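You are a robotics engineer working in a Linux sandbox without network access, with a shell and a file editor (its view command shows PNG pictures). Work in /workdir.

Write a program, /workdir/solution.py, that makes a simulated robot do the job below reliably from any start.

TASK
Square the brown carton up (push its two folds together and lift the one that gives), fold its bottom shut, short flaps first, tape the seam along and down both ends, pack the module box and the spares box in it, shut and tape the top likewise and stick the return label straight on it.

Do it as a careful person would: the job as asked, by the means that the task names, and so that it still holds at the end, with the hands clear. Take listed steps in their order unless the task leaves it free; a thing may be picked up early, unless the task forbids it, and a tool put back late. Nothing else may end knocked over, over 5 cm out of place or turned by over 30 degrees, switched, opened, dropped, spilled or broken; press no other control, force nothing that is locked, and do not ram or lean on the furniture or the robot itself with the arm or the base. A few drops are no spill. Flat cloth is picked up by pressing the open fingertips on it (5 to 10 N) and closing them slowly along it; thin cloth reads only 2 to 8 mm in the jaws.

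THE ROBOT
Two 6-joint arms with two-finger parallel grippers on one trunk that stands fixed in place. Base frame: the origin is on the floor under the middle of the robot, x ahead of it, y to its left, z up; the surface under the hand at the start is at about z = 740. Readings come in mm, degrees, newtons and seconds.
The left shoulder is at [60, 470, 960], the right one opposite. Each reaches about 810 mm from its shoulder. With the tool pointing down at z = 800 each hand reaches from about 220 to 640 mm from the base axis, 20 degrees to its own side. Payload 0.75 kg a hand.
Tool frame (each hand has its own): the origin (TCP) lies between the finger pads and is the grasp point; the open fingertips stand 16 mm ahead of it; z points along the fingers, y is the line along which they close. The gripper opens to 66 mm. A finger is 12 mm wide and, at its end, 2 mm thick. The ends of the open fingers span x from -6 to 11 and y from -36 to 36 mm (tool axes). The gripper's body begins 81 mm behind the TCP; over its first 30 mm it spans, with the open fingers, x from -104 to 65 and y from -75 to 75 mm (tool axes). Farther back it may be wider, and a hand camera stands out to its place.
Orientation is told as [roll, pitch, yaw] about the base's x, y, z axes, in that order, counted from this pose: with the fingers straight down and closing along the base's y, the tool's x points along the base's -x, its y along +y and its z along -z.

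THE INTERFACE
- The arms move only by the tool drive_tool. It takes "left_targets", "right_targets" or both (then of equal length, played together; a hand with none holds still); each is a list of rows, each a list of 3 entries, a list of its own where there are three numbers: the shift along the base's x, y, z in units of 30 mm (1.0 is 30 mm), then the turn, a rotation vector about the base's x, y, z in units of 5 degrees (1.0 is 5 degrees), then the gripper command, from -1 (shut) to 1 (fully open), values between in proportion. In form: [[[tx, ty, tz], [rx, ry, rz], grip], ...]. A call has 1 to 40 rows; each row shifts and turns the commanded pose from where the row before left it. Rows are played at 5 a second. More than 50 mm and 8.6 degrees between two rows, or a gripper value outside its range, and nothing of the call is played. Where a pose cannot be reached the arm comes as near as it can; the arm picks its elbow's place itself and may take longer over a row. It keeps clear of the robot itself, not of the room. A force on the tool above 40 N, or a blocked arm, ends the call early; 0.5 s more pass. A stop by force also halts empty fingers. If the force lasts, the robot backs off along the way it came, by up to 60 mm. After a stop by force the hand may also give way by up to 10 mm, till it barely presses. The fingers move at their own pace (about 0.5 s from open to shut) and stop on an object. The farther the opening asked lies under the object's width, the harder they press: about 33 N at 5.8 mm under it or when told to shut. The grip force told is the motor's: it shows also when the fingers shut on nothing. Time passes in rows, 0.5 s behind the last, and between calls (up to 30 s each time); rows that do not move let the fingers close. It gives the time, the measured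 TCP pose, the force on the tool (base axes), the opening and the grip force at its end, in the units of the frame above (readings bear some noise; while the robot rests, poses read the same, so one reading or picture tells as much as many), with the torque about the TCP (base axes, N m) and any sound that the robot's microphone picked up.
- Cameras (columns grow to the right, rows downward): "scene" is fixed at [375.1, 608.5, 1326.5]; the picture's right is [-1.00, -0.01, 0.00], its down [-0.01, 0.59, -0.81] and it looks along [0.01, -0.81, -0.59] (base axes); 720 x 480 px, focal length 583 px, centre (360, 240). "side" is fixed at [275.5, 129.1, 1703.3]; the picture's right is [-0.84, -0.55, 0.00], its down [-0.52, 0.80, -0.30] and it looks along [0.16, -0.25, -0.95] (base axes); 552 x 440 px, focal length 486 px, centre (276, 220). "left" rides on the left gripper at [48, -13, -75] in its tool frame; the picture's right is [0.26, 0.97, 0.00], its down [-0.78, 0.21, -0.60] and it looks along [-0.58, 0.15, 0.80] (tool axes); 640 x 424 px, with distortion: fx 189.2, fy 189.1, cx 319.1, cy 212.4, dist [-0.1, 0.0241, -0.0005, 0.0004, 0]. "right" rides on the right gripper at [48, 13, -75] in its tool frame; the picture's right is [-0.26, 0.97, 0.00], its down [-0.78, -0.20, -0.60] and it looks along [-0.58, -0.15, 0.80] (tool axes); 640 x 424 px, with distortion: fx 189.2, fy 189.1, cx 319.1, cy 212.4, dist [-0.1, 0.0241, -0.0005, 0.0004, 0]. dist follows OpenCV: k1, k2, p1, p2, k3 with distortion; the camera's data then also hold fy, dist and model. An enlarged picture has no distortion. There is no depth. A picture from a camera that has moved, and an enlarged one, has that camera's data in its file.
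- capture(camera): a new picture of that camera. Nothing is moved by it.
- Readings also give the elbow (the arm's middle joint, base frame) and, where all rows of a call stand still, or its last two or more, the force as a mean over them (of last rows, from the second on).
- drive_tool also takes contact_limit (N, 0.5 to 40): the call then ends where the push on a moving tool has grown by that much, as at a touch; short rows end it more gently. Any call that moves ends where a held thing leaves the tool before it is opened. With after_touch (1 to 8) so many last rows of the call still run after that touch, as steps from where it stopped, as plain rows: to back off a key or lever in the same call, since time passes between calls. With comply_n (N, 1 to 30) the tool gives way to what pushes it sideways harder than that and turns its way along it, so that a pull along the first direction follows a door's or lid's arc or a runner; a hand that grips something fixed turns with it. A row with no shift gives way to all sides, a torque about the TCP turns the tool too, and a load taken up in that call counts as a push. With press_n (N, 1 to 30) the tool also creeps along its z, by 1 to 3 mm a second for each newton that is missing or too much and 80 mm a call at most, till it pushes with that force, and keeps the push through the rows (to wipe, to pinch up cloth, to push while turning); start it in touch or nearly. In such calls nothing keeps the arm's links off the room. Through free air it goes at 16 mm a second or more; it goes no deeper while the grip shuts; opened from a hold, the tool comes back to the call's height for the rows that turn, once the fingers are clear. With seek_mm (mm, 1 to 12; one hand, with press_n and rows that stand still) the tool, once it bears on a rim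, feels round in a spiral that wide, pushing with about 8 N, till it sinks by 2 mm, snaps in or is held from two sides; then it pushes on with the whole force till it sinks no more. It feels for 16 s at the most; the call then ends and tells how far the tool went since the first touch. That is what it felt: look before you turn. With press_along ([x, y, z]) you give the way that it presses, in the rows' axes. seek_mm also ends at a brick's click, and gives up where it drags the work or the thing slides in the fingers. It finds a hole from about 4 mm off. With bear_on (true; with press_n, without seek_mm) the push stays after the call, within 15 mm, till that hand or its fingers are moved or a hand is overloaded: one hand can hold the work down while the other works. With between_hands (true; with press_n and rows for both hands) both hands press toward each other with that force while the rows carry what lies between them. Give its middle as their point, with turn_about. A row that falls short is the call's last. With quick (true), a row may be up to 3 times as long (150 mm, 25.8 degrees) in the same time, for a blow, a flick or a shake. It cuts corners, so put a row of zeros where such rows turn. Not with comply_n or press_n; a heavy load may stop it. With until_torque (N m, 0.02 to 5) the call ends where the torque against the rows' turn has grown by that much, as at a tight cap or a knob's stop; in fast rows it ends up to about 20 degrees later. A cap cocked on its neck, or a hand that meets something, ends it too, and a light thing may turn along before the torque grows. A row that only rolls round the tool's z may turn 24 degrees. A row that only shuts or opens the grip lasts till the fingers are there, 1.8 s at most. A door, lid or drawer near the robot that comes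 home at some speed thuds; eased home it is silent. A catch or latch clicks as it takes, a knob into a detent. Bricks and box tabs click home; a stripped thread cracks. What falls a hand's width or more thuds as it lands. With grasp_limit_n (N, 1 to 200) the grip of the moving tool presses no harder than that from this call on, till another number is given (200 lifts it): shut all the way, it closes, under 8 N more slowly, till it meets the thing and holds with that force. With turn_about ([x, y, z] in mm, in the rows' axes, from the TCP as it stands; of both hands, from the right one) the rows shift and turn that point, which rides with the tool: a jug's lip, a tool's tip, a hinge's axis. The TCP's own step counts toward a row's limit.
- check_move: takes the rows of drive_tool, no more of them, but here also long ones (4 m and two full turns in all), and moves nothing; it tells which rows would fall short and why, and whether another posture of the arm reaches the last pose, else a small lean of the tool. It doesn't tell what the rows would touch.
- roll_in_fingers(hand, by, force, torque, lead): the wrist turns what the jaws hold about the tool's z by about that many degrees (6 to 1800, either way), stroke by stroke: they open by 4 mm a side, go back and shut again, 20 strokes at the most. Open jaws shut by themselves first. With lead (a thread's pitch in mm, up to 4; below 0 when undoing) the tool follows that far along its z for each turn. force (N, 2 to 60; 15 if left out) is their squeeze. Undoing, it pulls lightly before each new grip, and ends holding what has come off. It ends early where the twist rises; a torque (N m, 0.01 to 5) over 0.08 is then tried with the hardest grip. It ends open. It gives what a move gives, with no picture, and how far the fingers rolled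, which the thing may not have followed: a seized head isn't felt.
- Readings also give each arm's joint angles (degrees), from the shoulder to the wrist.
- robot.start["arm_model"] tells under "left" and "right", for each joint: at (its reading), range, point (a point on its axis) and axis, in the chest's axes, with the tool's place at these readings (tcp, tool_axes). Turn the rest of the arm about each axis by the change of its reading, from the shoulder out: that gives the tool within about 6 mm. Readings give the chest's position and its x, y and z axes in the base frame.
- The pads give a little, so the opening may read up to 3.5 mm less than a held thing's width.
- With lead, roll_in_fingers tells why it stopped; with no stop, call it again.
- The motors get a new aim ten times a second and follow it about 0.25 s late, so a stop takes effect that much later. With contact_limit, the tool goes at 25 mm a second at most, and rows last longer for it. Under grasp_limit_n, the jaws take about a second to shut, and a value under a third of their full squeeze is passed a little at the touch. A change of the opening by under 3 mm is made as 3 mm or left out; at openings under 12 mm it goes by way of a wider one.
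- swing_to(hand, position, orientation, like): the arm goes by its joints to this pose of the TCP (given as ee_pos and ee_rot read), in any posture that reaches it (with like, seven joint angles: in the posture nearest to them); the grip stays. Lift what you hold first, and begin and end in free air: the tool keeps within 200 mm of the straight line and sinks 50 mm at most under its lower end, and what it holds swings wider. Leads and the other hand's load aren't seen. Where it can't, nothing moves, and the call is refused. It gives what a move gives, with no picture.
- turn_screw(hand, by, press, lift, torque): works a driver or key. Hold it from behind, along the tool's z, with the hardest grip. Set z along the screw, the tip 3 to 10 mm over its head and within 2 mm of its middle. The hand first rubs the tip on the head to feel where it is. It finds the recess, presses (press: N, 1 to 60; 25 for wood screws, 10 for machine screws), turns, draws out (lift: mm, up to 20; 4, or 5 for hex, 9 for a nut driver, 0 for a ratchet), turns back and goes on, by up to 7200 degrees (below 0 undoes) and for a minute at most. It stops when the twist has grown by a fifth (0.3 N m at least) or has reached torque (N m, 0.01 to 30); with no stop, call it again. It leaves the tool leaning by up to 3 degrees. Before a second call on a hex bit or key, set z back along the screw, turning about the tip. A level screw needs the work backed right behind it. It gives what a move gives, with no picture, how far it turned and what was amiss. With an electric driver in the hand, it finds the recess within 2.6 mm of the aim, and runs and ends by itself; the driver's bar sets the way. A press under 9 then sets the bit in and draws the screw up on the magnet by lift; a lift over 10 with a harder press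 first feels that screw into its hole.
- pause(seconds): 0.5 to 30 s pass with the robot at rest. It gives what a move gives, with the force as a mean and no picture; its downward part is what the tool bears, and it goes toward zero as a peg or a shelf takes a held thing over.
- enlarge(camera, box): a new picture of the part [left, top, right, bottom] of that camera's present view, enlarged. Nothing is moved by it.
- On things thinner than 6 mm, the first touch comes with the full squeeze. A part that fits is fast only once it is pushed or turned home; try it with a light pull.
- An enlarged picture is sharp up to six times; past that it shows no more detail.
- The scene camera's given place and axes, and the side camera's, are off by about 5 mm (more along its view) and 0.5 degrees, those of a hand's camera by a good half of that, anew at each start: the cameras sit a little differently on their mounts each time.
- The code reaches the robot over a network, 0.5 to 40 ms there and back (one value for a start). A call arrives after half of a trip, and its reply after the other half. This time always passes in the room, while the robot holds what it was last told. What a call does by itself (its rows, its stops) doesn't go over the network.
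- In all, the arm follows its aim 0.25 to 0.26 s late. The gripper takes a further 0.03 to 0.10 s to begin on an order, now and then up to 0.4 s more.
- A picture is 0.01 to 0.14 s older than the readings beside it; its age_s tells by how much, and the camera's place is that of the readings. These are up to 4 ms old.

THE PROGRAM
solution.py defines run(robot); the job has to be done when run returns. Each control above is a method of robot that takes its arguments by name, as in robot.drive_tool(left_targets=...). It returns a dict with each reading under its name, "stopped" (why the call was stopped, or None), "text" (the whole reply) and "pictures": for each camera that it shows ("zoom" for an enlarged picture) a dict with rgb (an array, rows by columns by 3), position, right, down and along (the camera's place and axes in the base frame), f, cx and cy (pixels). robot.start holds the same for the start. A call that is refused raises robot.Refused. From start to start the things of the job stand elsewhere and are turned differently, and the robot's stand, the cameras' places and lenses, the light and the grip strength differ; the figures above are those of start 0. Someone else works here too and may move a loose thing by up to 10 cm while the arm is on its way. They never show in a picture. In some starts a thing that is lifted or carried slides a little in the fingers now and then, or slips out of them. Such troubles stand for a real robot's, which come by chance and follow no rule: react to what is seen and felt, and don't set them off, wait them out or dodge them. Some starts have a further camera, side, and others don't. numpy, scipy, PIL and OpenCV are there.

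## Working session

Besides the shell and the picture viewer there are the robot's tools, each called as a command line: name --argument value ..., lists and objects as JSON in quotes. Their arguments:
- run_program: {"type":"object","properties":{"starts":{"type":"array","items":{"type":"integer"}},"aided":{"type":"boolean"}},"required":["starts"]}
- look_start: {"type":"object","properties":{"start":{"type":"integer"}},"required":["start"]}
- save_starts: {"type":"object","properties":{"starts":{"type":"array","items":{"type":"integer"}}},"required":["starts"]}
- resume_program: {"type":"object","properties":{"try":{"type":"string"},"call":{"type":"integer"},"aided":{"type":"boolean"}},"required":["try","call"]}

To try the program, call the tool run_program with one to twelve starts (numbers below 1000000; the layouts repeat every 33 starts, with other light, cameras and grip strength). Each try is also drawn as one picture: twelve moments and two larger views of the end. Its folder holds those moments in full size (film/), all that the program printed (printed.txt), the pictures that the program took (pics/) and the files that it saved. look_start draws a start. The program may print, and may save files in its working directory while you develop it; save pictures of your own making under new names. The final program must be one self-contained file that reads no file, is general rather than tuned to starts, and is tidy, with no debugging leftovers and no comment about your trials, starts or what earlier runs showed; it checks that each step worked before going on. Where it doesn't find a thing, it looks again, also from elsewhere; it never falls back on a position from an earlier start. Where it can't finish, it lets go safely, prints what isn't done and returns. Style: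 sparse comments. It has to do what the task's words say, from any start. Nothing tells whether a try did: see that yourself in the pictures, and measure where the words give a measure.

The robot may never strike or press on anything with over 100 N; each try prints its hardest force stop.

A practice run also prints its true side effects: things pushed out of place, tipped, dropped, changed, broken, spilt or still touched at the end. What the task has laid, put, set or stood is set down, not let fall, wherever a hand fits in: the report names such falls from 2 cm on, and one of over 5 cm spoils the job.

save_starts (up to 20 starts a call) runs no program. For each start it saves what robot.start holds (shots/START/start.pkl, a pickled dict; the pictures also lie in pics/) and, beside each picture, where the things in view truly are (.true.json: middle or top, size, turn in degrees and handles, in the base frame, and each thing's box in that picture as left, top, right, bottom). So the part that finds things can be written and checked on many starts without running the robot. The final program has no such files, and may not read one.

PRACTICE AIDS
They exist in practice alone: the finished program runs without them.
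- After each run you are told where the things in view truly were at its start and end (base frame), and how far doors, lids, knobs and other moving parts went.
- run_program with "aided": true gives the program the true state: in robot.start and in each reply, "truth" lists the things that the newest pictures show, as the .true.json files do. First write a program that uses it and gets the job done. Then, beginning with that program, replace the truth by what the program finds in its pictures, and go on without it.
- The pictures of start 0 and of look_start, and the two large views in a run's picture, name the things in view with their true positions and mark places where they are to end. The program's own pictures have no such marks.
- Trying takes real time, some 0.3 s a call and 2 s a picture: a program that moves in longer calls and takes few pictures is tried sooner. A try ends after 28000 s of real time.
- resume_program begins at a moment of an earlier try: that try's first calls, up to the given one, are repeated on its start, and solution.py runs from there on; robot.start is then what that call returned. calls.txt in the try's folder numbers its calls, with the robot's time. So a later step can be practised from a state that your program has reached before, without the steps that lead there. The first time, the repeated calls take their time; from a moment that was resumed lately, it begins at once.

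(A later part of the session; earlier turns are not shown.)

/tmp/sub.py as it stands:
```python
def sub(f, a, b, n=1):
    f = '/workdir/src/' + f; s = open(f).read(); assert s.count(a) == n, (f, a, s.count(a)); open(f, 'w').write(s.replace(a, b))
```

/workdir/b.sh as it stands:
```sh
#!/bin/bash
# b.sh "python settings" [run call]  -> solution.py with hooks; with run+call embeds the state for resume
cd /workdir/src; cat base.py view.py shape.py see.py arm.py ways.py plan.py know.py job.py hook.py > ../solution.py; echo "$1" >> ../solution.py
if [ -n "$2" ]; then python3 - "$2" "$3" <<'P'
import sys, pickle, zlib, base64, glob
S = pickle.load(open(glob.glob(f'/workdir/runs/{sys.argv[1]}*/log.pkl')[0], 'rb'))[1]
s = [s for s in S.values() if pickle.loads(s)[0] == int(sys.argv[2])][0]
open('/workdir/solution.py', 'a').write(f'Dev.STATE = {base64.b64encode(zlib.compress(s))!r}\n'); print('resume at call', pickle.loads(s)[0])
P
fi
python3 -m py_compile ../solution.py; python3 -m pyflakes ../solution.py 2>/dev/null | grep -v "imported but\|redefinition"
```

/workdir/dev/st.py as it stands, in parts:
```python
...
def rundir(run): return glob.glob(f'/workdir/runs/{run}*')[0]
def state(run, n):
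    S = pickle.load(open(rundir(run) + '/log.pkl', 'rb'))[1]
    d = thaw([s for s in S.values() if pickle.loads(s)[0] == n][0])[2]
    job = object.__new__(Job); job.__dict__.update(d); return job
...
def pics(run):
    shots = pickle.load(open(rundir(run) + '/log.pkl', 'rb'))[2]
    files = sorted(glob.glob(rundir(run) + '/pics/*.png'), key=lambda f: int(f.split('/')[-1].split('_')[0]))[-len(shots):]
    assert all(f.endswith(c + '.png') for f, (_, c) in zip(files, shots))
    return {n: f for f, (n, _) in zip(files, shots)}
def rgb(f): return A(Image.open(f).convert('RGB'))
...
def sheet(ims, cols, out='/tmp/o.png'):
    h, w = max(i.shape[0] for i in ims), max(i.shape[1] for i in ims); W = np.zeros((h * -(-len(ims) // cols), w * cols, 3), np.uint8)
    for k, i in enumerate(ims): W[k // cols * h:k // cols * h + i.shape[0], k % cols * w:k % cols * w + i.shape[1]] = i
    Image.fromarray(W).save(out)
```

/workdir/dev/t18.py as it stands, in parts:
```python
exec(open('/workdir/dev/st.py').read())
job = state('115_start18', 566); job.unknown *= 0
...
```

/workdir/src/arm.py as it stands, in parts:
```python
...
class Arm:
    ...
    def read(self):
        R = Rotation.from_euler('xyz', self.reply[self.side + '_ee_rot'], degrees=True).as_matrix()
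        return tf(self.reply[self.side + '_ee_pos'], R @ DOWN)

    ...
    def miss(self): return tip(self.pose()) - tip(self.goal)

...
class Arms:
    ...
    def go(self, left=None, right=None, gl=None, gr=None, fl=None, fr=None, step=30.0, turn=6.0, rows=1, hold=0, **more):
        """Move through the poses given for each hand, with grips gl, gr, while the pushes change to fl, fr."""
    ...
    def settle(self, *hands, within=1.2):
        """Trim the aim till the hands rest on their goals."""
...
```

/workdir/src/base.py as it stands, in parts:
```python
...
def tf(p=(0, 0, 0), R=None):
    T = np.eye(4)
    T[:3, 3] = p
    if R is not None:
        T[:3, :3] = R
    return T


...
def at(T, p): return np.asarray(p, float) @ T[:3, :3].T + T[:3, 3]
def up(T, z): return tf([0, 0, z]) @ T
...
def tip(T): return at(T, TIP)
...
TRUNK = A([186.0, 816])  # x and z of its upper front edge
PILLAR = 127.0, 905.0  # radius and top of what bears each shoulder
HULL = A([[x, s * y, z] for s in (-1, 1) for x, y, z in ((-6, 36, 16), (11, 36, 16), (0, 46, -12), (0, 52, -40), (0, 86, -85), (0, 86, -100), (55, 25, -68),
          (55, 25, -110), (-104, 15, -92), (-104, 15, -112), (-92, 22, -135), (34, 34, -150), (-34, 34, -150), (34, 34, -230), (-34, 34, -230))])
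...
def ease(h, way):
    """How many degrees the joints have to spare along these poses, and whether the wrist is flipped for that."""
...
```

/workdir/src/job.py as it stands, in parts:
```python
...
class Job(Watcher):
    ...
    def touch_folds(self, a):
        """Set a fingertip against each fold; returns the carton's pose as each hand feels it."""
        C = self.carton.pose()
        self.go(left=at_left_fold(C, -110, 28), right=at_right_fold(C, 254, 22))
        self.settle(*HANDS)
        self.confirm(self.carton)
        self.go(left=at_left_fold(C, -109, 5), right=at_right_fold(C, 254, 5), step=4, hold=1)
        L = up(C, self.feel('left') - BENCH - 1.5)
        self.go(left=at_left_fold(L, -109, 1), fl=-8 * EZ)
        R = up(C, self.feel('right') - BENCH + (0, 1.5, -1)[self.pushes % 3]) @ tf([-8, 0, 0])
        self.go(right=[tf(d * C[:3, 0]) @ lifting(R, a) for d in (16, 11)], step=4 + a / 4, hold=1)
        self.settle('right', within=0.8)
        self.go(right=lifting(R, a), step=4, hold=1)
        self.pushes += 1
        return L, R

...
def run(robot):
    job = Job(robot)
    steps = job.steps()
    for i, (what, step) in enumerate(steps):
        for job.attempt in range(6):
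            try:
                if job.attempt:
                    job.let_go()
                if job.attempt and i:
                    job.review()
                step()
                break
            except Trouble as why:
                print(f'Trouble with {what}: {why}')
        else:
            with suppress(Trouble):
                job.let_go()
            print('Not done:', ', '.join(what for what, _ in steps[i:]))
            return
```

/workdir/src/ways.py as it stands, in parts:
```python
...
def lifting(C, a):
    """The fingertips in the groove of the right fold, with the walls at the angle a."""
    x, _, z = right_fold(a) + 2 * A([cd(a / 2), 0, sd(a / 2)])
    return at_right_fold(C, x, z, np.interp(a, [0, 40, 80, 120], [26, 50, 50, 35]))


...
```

```bash
cd /workdir; ls runs/126_start30/film | tr '\n' ' '; cat > /tmp/end.py <<'E'
import sys, glob
exec(open('/workdir/dev/st.py').read())
ims = []
for r in sys.argv[1:]:
    fs = sorted(glob.glob(rundir(r) + '/pics/*.png'), key=lambda f: int(f.split('/')[-1].split('_')[0]))[-3:]
    d = {f.split('_')[-1][:-4]: rgb(f) for f in fs}
    row = [d['left'][20:330, 140:500], d['right'][20:330, 140:500]]
    for i in row: cv2.putText(np.ascontiguousarray(i), r, (5, 20), 0, 0.6, (255, 255, 0), 2)
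    ims += row
sheet(ims, 4)
E
python3 /tmp/end.py 126_start23 126_start26 126_start29 126_start30 126_start31 126_start32; W=190 ./L 126_start31 58 70; W=190 ./L 126_start32 90 98; W=170 ./L 126_start30 88 116
```

```text
00_0s.png 01_156s.png 02_402s.png 03_574s.png 04_798s.png 05_868s.png 06_980s.png 07_1093s.png 08_1226s.png 09_1257s.png 10_1281s.png 11_1340s.png [58] drag:1509 l [426 -38 823] e[-1 0 2] F[-13 13 2]
[61] SEE carton flat [484 -151 -112] m0.89 s137 err [-1 2 1] z740 a2 up1.00
[62] drag:1509 l [427 -38 822] e[-1 0 1] F[-13 12 1] | r [416 -313 821] e[-2 0 -2] F[5 3 -6]
[63] drag:1510 l [426 -38 765] e[-2 1 0] 1d F[-2 4 5] | r [418 -314 767] e[0 -1 0] F[0 0 4]
[64] drag:1511 l [426 -37 753] e[-2 1 2] F[-10 12 6] | r [418 -314 753] e[0 -1 0] F[-2 -1 9]
[65] drag:1512 l [427 -38 751] e[-1 1 0] F[4 -4 9] | r [418 -314 753] e[0 -1 0] F[-5 -2 15]
[66] drag:1514 l [425 -38 750] e[-3 1 -1] 1d F[-3 6 8] | r [419 -313 754] e[1 -1 0] F[0 -2 14]
[67] drag:1515 l [280 -80 750] e[13 6 -1] 4d F[8 -12 1] | r [425 -306 754] e[0 3 1] 2d F[-4 -2 10] left hand out of reach, approached as far as the arm can: row 21 (row 21: the arm would mee
[67] TROUBLE an arm fell short of its goal square_up:1539 make_room:1530 drag:1515 go:801 check:824
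[70] MARK let_go
[91] SEE carton flat [506 -160 -87] m0.82 s102 err [-2 0 0] z740 a2 up1.00
[92] drag:1509 l [406 -80 812] e[-1 2 -9] 1d F[15 -15 -6] | r [512 -333 820] e[-2 1 -3] F[2 1 2]
[93] drag:1510 l [406 -81 765] e[-1 1 0] 1d F[-9 12 5] | r [513 -334 768] e[0 0 1] F[1 1 3]
[94] drag:1511 l [407 -82 753] e[0 -1 2] F[-8 11 6] | r [514 -334 754] e[0 0 1] F[0 1 6]
[95] drag:1512 l [407 -83 753] e[0 -2 2] F[-8 10 11] | r [514 -334 754] e[0 0 1] F[-3 0 13]
[96] drag:1514 l [407 -84 753] e[0 -2 0] F[8 -7 3] | r [514 -334 754] e[0 0 0] F[4 0 9]
[97] drag:1515 l [274 -60 753] e[22 -4 1] 1d F[8 -8 -1] | r [403 -299 755] e[13 -6 1] 1d F[10 2 0] left hand out of reach, approached as far as the arm can: row 16 (row 16: the arm would mee
[97] TROUBLE an arm fell short of its goal square_up:1539 make_room:1530 drag:1515 go:801 check:824
[88] touch_:1559 l [368 -5 741] e[0 -1 2] F[-9 10 10]
[89] touch_:1559 l [368 -5 741] e[1 -1 3] F[-11 13 12]
[90] touch_:1560 l [368 -5 741] e[1 -1 1] F[5 -3 5]
[91] touch_:1561 r [302 -361 743] e[-2 0 0] 1d F[-2 0 4]
[92] touch_:1561 r [301 -361 742] e[-2 0 0] 1d F[-4 -1 5]
[93] touch_:1561 r [301 -362 739] e[-2 0 -1] 1d F[-4 -2 5]
[94] touch_:1561 r [301 -361 739] e[-2 0 0] 1d F[-6 -3 11]
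[95] touch_:1561 r [302 -361 739] e[-2 0 2] 1d F[-13 -7 24]
[96] touch_:1562 r [306 -353 748] e[1 0 1] 1d F[-3 -1 -2]
[97] touch_:1563 r [304 -351 746] e[-1 1 -1] F[-5 -2 5]
[98] touch_:1563 r [305 -352 745] e[0 0 -1] F[-4 -1 5]
[99] touch_:1563 r [308 -352 748] e[3 0 2] 1d F[1 0 -7]
[100] touch_:1564 r [308 -341 748] e[1 0 2] 1d F[-6 -3 3]
[101] push_f:1573 l [370 -3 741] e[3 0 1] 1d F[6 3 3] | r [309 -337 749] e[2 5 3] 1d F[-8 -9 4]
[102] push_f:1575 r [306 -320 803] e[-3 10 4] 2d F[6 0 -5]
[103] lift_f:1587 l [351 -15 741] e[-17 -11 1] 2d F[-1 0 2] | r [307 -302 832] e[-6 9 2] 2d F[4 1 -5]
[104] lift_f:1588 l [351 -15 741] e[-17 -11 1] 2d F[-6 5 4] | r [329 -186 881] e[-5 5 -2] 1d F[-6 -5 2]
[105] lift_f:1589 r [327 -190 871] e[-7 1 -13] 2d F[1 1 3]
[106] lift_f:1590 l [388 98 928] e[2 2 -1] 1d F[0 -2 -6]
[107] lift_f:1591 r [341 -116 823] e[-8 -11 -20] 3d F[-5 -6 3]
[108] lift_f:1595 r [343 -145 871] e[1 0 0] 1d F[7 8 -4]
[109] lift_f:1596 r [331 -208 887] e[0 0 1] F[8 5 -3]
[110] lift_f:1597 r [330 -209 899] e[-1 -1 1] F[0 1 -7]
[111] lift_f:1598 r [322 -259 958] e[0 -2 0] 1d F[0 1 -6]
[112] review:1376 l [314 -9 1010] e[0 1 -1] F[0 -3 -4] | r [290 -215 1013] e[1 0 2] F[1 1 -5]
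[115] SEE carton lying [366 -120 -96 1 0 0 0 0] m0.97 s193 err [-3 -2 0 -1 0 0 0 0] z740 a2 up1.00 of [19, 186, 193, 45, 19, 23]
[115] TROUBLE the walls do not stand square square_up:1550
```

View /tmp/o.png

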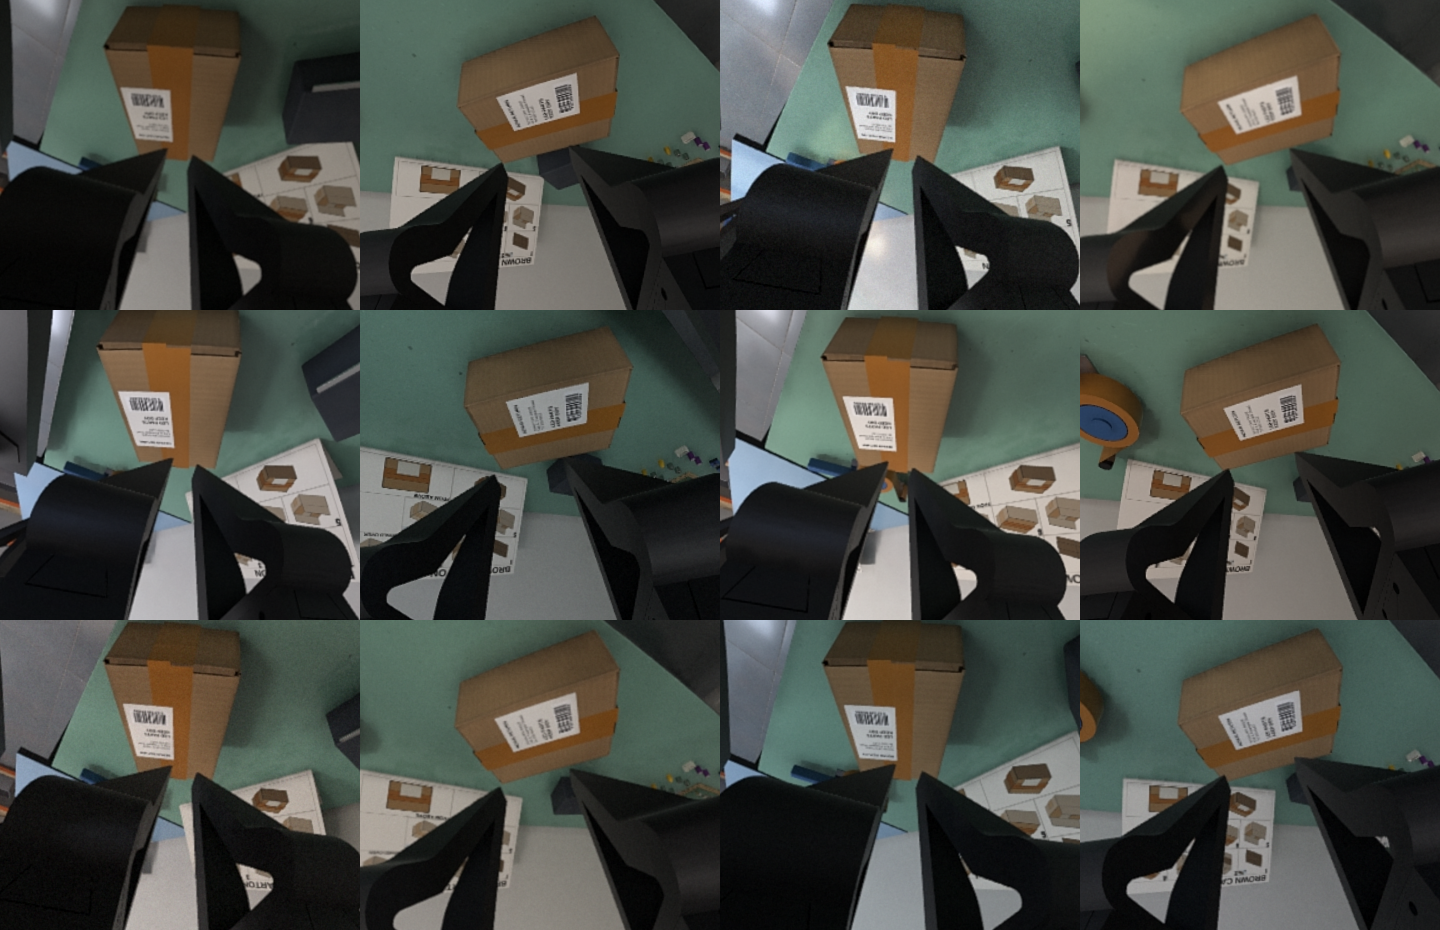

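```bash
cd /workdir; cat > /tmp/f.py <<'E'
import re, glob, numpy as np
for f in sorted(glob.glob('/workdir/runs/11[3-9]_*/log.txt')) + sorted(glob.glob('/workdir/runs/12*/log.txt')):
    L = open(f).read().split('\n')
    for i, l in enumerate(L):
        if re.match(r'\[\d+\] push_f', l) and L[i - 1].split()[1].startswith('touch_'):
            T = []
            j = i - 1
            while L[j].split()[1].startswith('touch_') and ' l [' not in L[j]: T.append(L[j]); j -= 1
            T = T[::-1]
            g = lambda s: re.findall(r'r \[([^\]]*)\] e\[([^\]]*)\] \d+d F\[([^\]]*)\]', s)[0]
            lines = [t.split()[1] for t in T]
            felt = [t for t in T if t.split()[1] == lines[0]][-1]
            k = next(k for k in range(i, len(L)) if 'TROUBLE' in L[k] or 'STEP' in L[k])
            z0 = float(g(felt)[0].split()[2])
            print(f.split('/')[3], 'felt', z0, 'F', g(felt)[2].split()[2], 'dz', float(g(T[-1])[0].split()[2]) - z0, 'e', g(T[-1])[1], '| push', float(g(l)[0].split()[2]) - z0, g(l)[1], '| up', g(L[i + 1])[1] if 'push_f' in L[i + 1] and ' r [' in L[i+1] else '', '|', L[k][:50] if 'TROUBLE' in L[k] else 'ok')
E
python3 /tmp/f.py; grep -h "out of reach" runs/126_start3[12]/log.txt | sed 's/.*left hand out/left hand out/'
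```

```text
115_start14 felt 740.0 F 15 dz 7.0 e -2 -0 0 | push 8.0 -2 4 1 | up -3 2 -0 | ok
115_start18 felt 740.0 F 24 dz 8.0 e 1 -2 1 | push 9.0 1 1 2 | up -1 2 2 | ok
115_start20 felt 741.0 F 19 dz 4.0 e -2 0 -3 | push 5.0 1 3 -1 | up -1 1 -0 | [105] TROUBLE stopped in row 4 (left hand): the ar
115_start20 felt 740.0 F 17 dz 8.0 e -1 -1 -1 | push 9.0 -1 3 0 | up -1 2 1 | ok
115_start21 felt 739.0 F 21 dz 6.0 e -1 -1 -2 | push 6.0 -0 3 -1 | up -1 -0 -0 | [104] TROUBLE stopped in row 4 (left hand): the ar
115_start21 felt 740.0 F 11 dz 8.0 e 1 -1 -0 | push 9.0 -0 4 1 | up -1 -0 1 | ok
122_start22 felt 739.0 F 19 dz 7.0 e 0 -1 -1 | push 8.0 2 3 1 | up 1 2 2 | ok
122_start25 felt 740.0 F 15 dz 5.0 e -1 -2 -2 | push 6.0 -1 3 -1 | up 1 3 2 | ok
122_start47 felt 740.0 F 19 dz 6.0 e -0 -2 -1 | push 7.0 -3 3 -0 | up -4 1 1 | ok
122_start48 felt 740.0 F 17 dz 5.0 e -1 -1 -2 | push 7.0 -3 4 0 | up 0 -2 -0 | ok
122_start50 felt 740.0 F 11 dz 8.0 e -1 -1 1 | push 9.0 0 2 2 | up -1 3 3 | ok
122_start53 felt 740.0 F 22 dz 7.0 e 0 -0 -1 | push 8.0 1 4 0 | up 0 -1 3 | ok
126_start23 felt 740.0 F 12 dz 7.0 e 0 -1 0 | push 8.0 -3 5 1 | up 0 0 2 | ok
126_start26 felt 740.0 F 10 dz 8.0 e 0 1 1 | push 10.0 -2 3 3 | up -1 6 4 | ok
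126_start29 felt 739.0 F 18 dz 8.0 e 1 -1 1 | push 9.0 -1 2 2 | up -0 4 2 | ok
126_start30 felt 739.0 F 24 dz 9.0 e 1 0 2 | push 10.0 2 5 3 | up -3 10 4 | [115] TROUBLE the walls do not stand square square
126_start30 felt 739.0 F 24 dz 10.0 e 2 0 2 | push 10.0 3 3 2 | up -3 10 3 | [186] TROUBLE the walls do not stand square square
126_start30 felt 739.0 F 24 dz 8.0 e 1 0 2 | push 9.0 1 5 3 | up -1 2 4 | ok
126_start31 felt 739.0 F 15 dz 7.0 e -1 -1 -1 | push 7.0 -4 0 -1 | up -1 4 3 | ok
126_start32 felt 740.0 F 9 dz 6.0 e -0 -0 -1 | push 6.0 -5 2 -1 | up -1 5 4 | ok
left hand out of reach, approached as far as the arm can: row 21 (row 21: the arm would meet the robot's body; short by 6.0 mm and 1.0 degrees) out of reach, approached as far as the arm can: row 21 (row 21: the arm would meet the robot's body; short by 6.0 mm and 1.0 degrees) right_ee_pos: [420.6, -309
left hand out of reach, approached as far as the arm can: row 16 (row 16: the arm would meet the robot's body; short by 6.0 mm and 0.0 degrees) out of reach, approached as far as the arm can: row 16 (row 16: the arm would meet the robot's body; short by 6.0 mm and 0.0 degrees) right_ee_pos: [404.6, -298
```

```bash
cd /workdir; cat > /tmp/a.py <<'E'
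exec(open('/workdir/dev/st.py').read())
for run, n in (('126_start31', 70), ('126_start32', 100)):
    job = state(run, n); arm = job.left
    for T in (arm.goal,):
        P = at(T, HULL); d = (P[:, ::2] - TRUNK).max(1); i = np.argsort(d)[:4]
        print(run, 'tip', tip(T).round(), 'z', T[:3, 2].round(2), 'x', T[:3, 0].round(2), arm.q.round()); print(np.c_[HULL[i], P[i], d[i]].round())
        print(ease('left', [T, up(T, 1)]))
E
python3 /tmp/a.py; sed -n 67p runs/126_start31/calls.txt | cut -c1-300
```

```text
126_start31 tip [280. -80. 750.] z [ 0.1 -0.5 -0.9] x [-0.3  0.8 -0.5] [ 67.  45.  85.   7.  21. -10.]
[[   0.  -86.  -85.  182.  -59.  838.   22.]
 [   0.  -86. -100.  180.  -52.  851.   35.]
 [  55.  -25. -110.  222.   17.  832.   36.]
 [   0.  -52.  -40.  222.  -70.  798.   36.]]
(21.509079865706212, False)
126_start32 tip [274. -60. 753.] z [ 0.1 -0.7 -0.7] x [-0.1  0.7 -0.7] [ 62.  42.  98. -92. -16.  73.]
[[   0.  -86.  -85.  184.    2.  828.   12.]
 [   0.  -86. -100.  183.   12.  840.   24.]
 [   0.  -52.  -40.  220.  -26.  795.   34.]
 [   0.  -46.  -12.  227.  -44.  774.   41.]]
(12.443988134549159, False)
67 140.2 s drive_tool
```

```bash
cd /workdir/src; PYTHONPATH=/tmp python3 - <<'E'
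from sub import sub
sub('job.py', """(0, 1.5, -1)[self.pushes % 3]) @ tf([-8, 0, 0])
        self.go(right=[tf(d * C[:3, 0]) @ lifting(R, a) for d in (16, 11)], step=4 + a / 4, hold=1)
        self.settle('right', within=0.8)
        self.go(right=lifting(R, a), step=4, hold=1)
""", """(-0.4, -1.8, 1)[self.pushes % 3]) @ tf([-8, 0, 0])

        def before_fold(d): return tf(d * C[:3, 0]) @ lifting(R, a)

        self.go(right=[before_fold(19), before_fold(16)], step=4 + a / 4, hold=1)
        self.settle('right', within=0.8)
        self.go(right=before_fold(11), step=3, hold=1)
        R = up(R, np.clip(-self.right.miss()[2], -3, 3))
        self.go(right=before_fold(0), step=4, hold=1)
""")
sub('job.py', "range(6):\n            try", "range(8):\n            try")
sub('base.py', "(0, 86, -85)", "(12, 86, -83), (-12, 86, -83)")
E
cd ..; ./b.sh "Dev.tries = 8"
```

```text
(no output)
```

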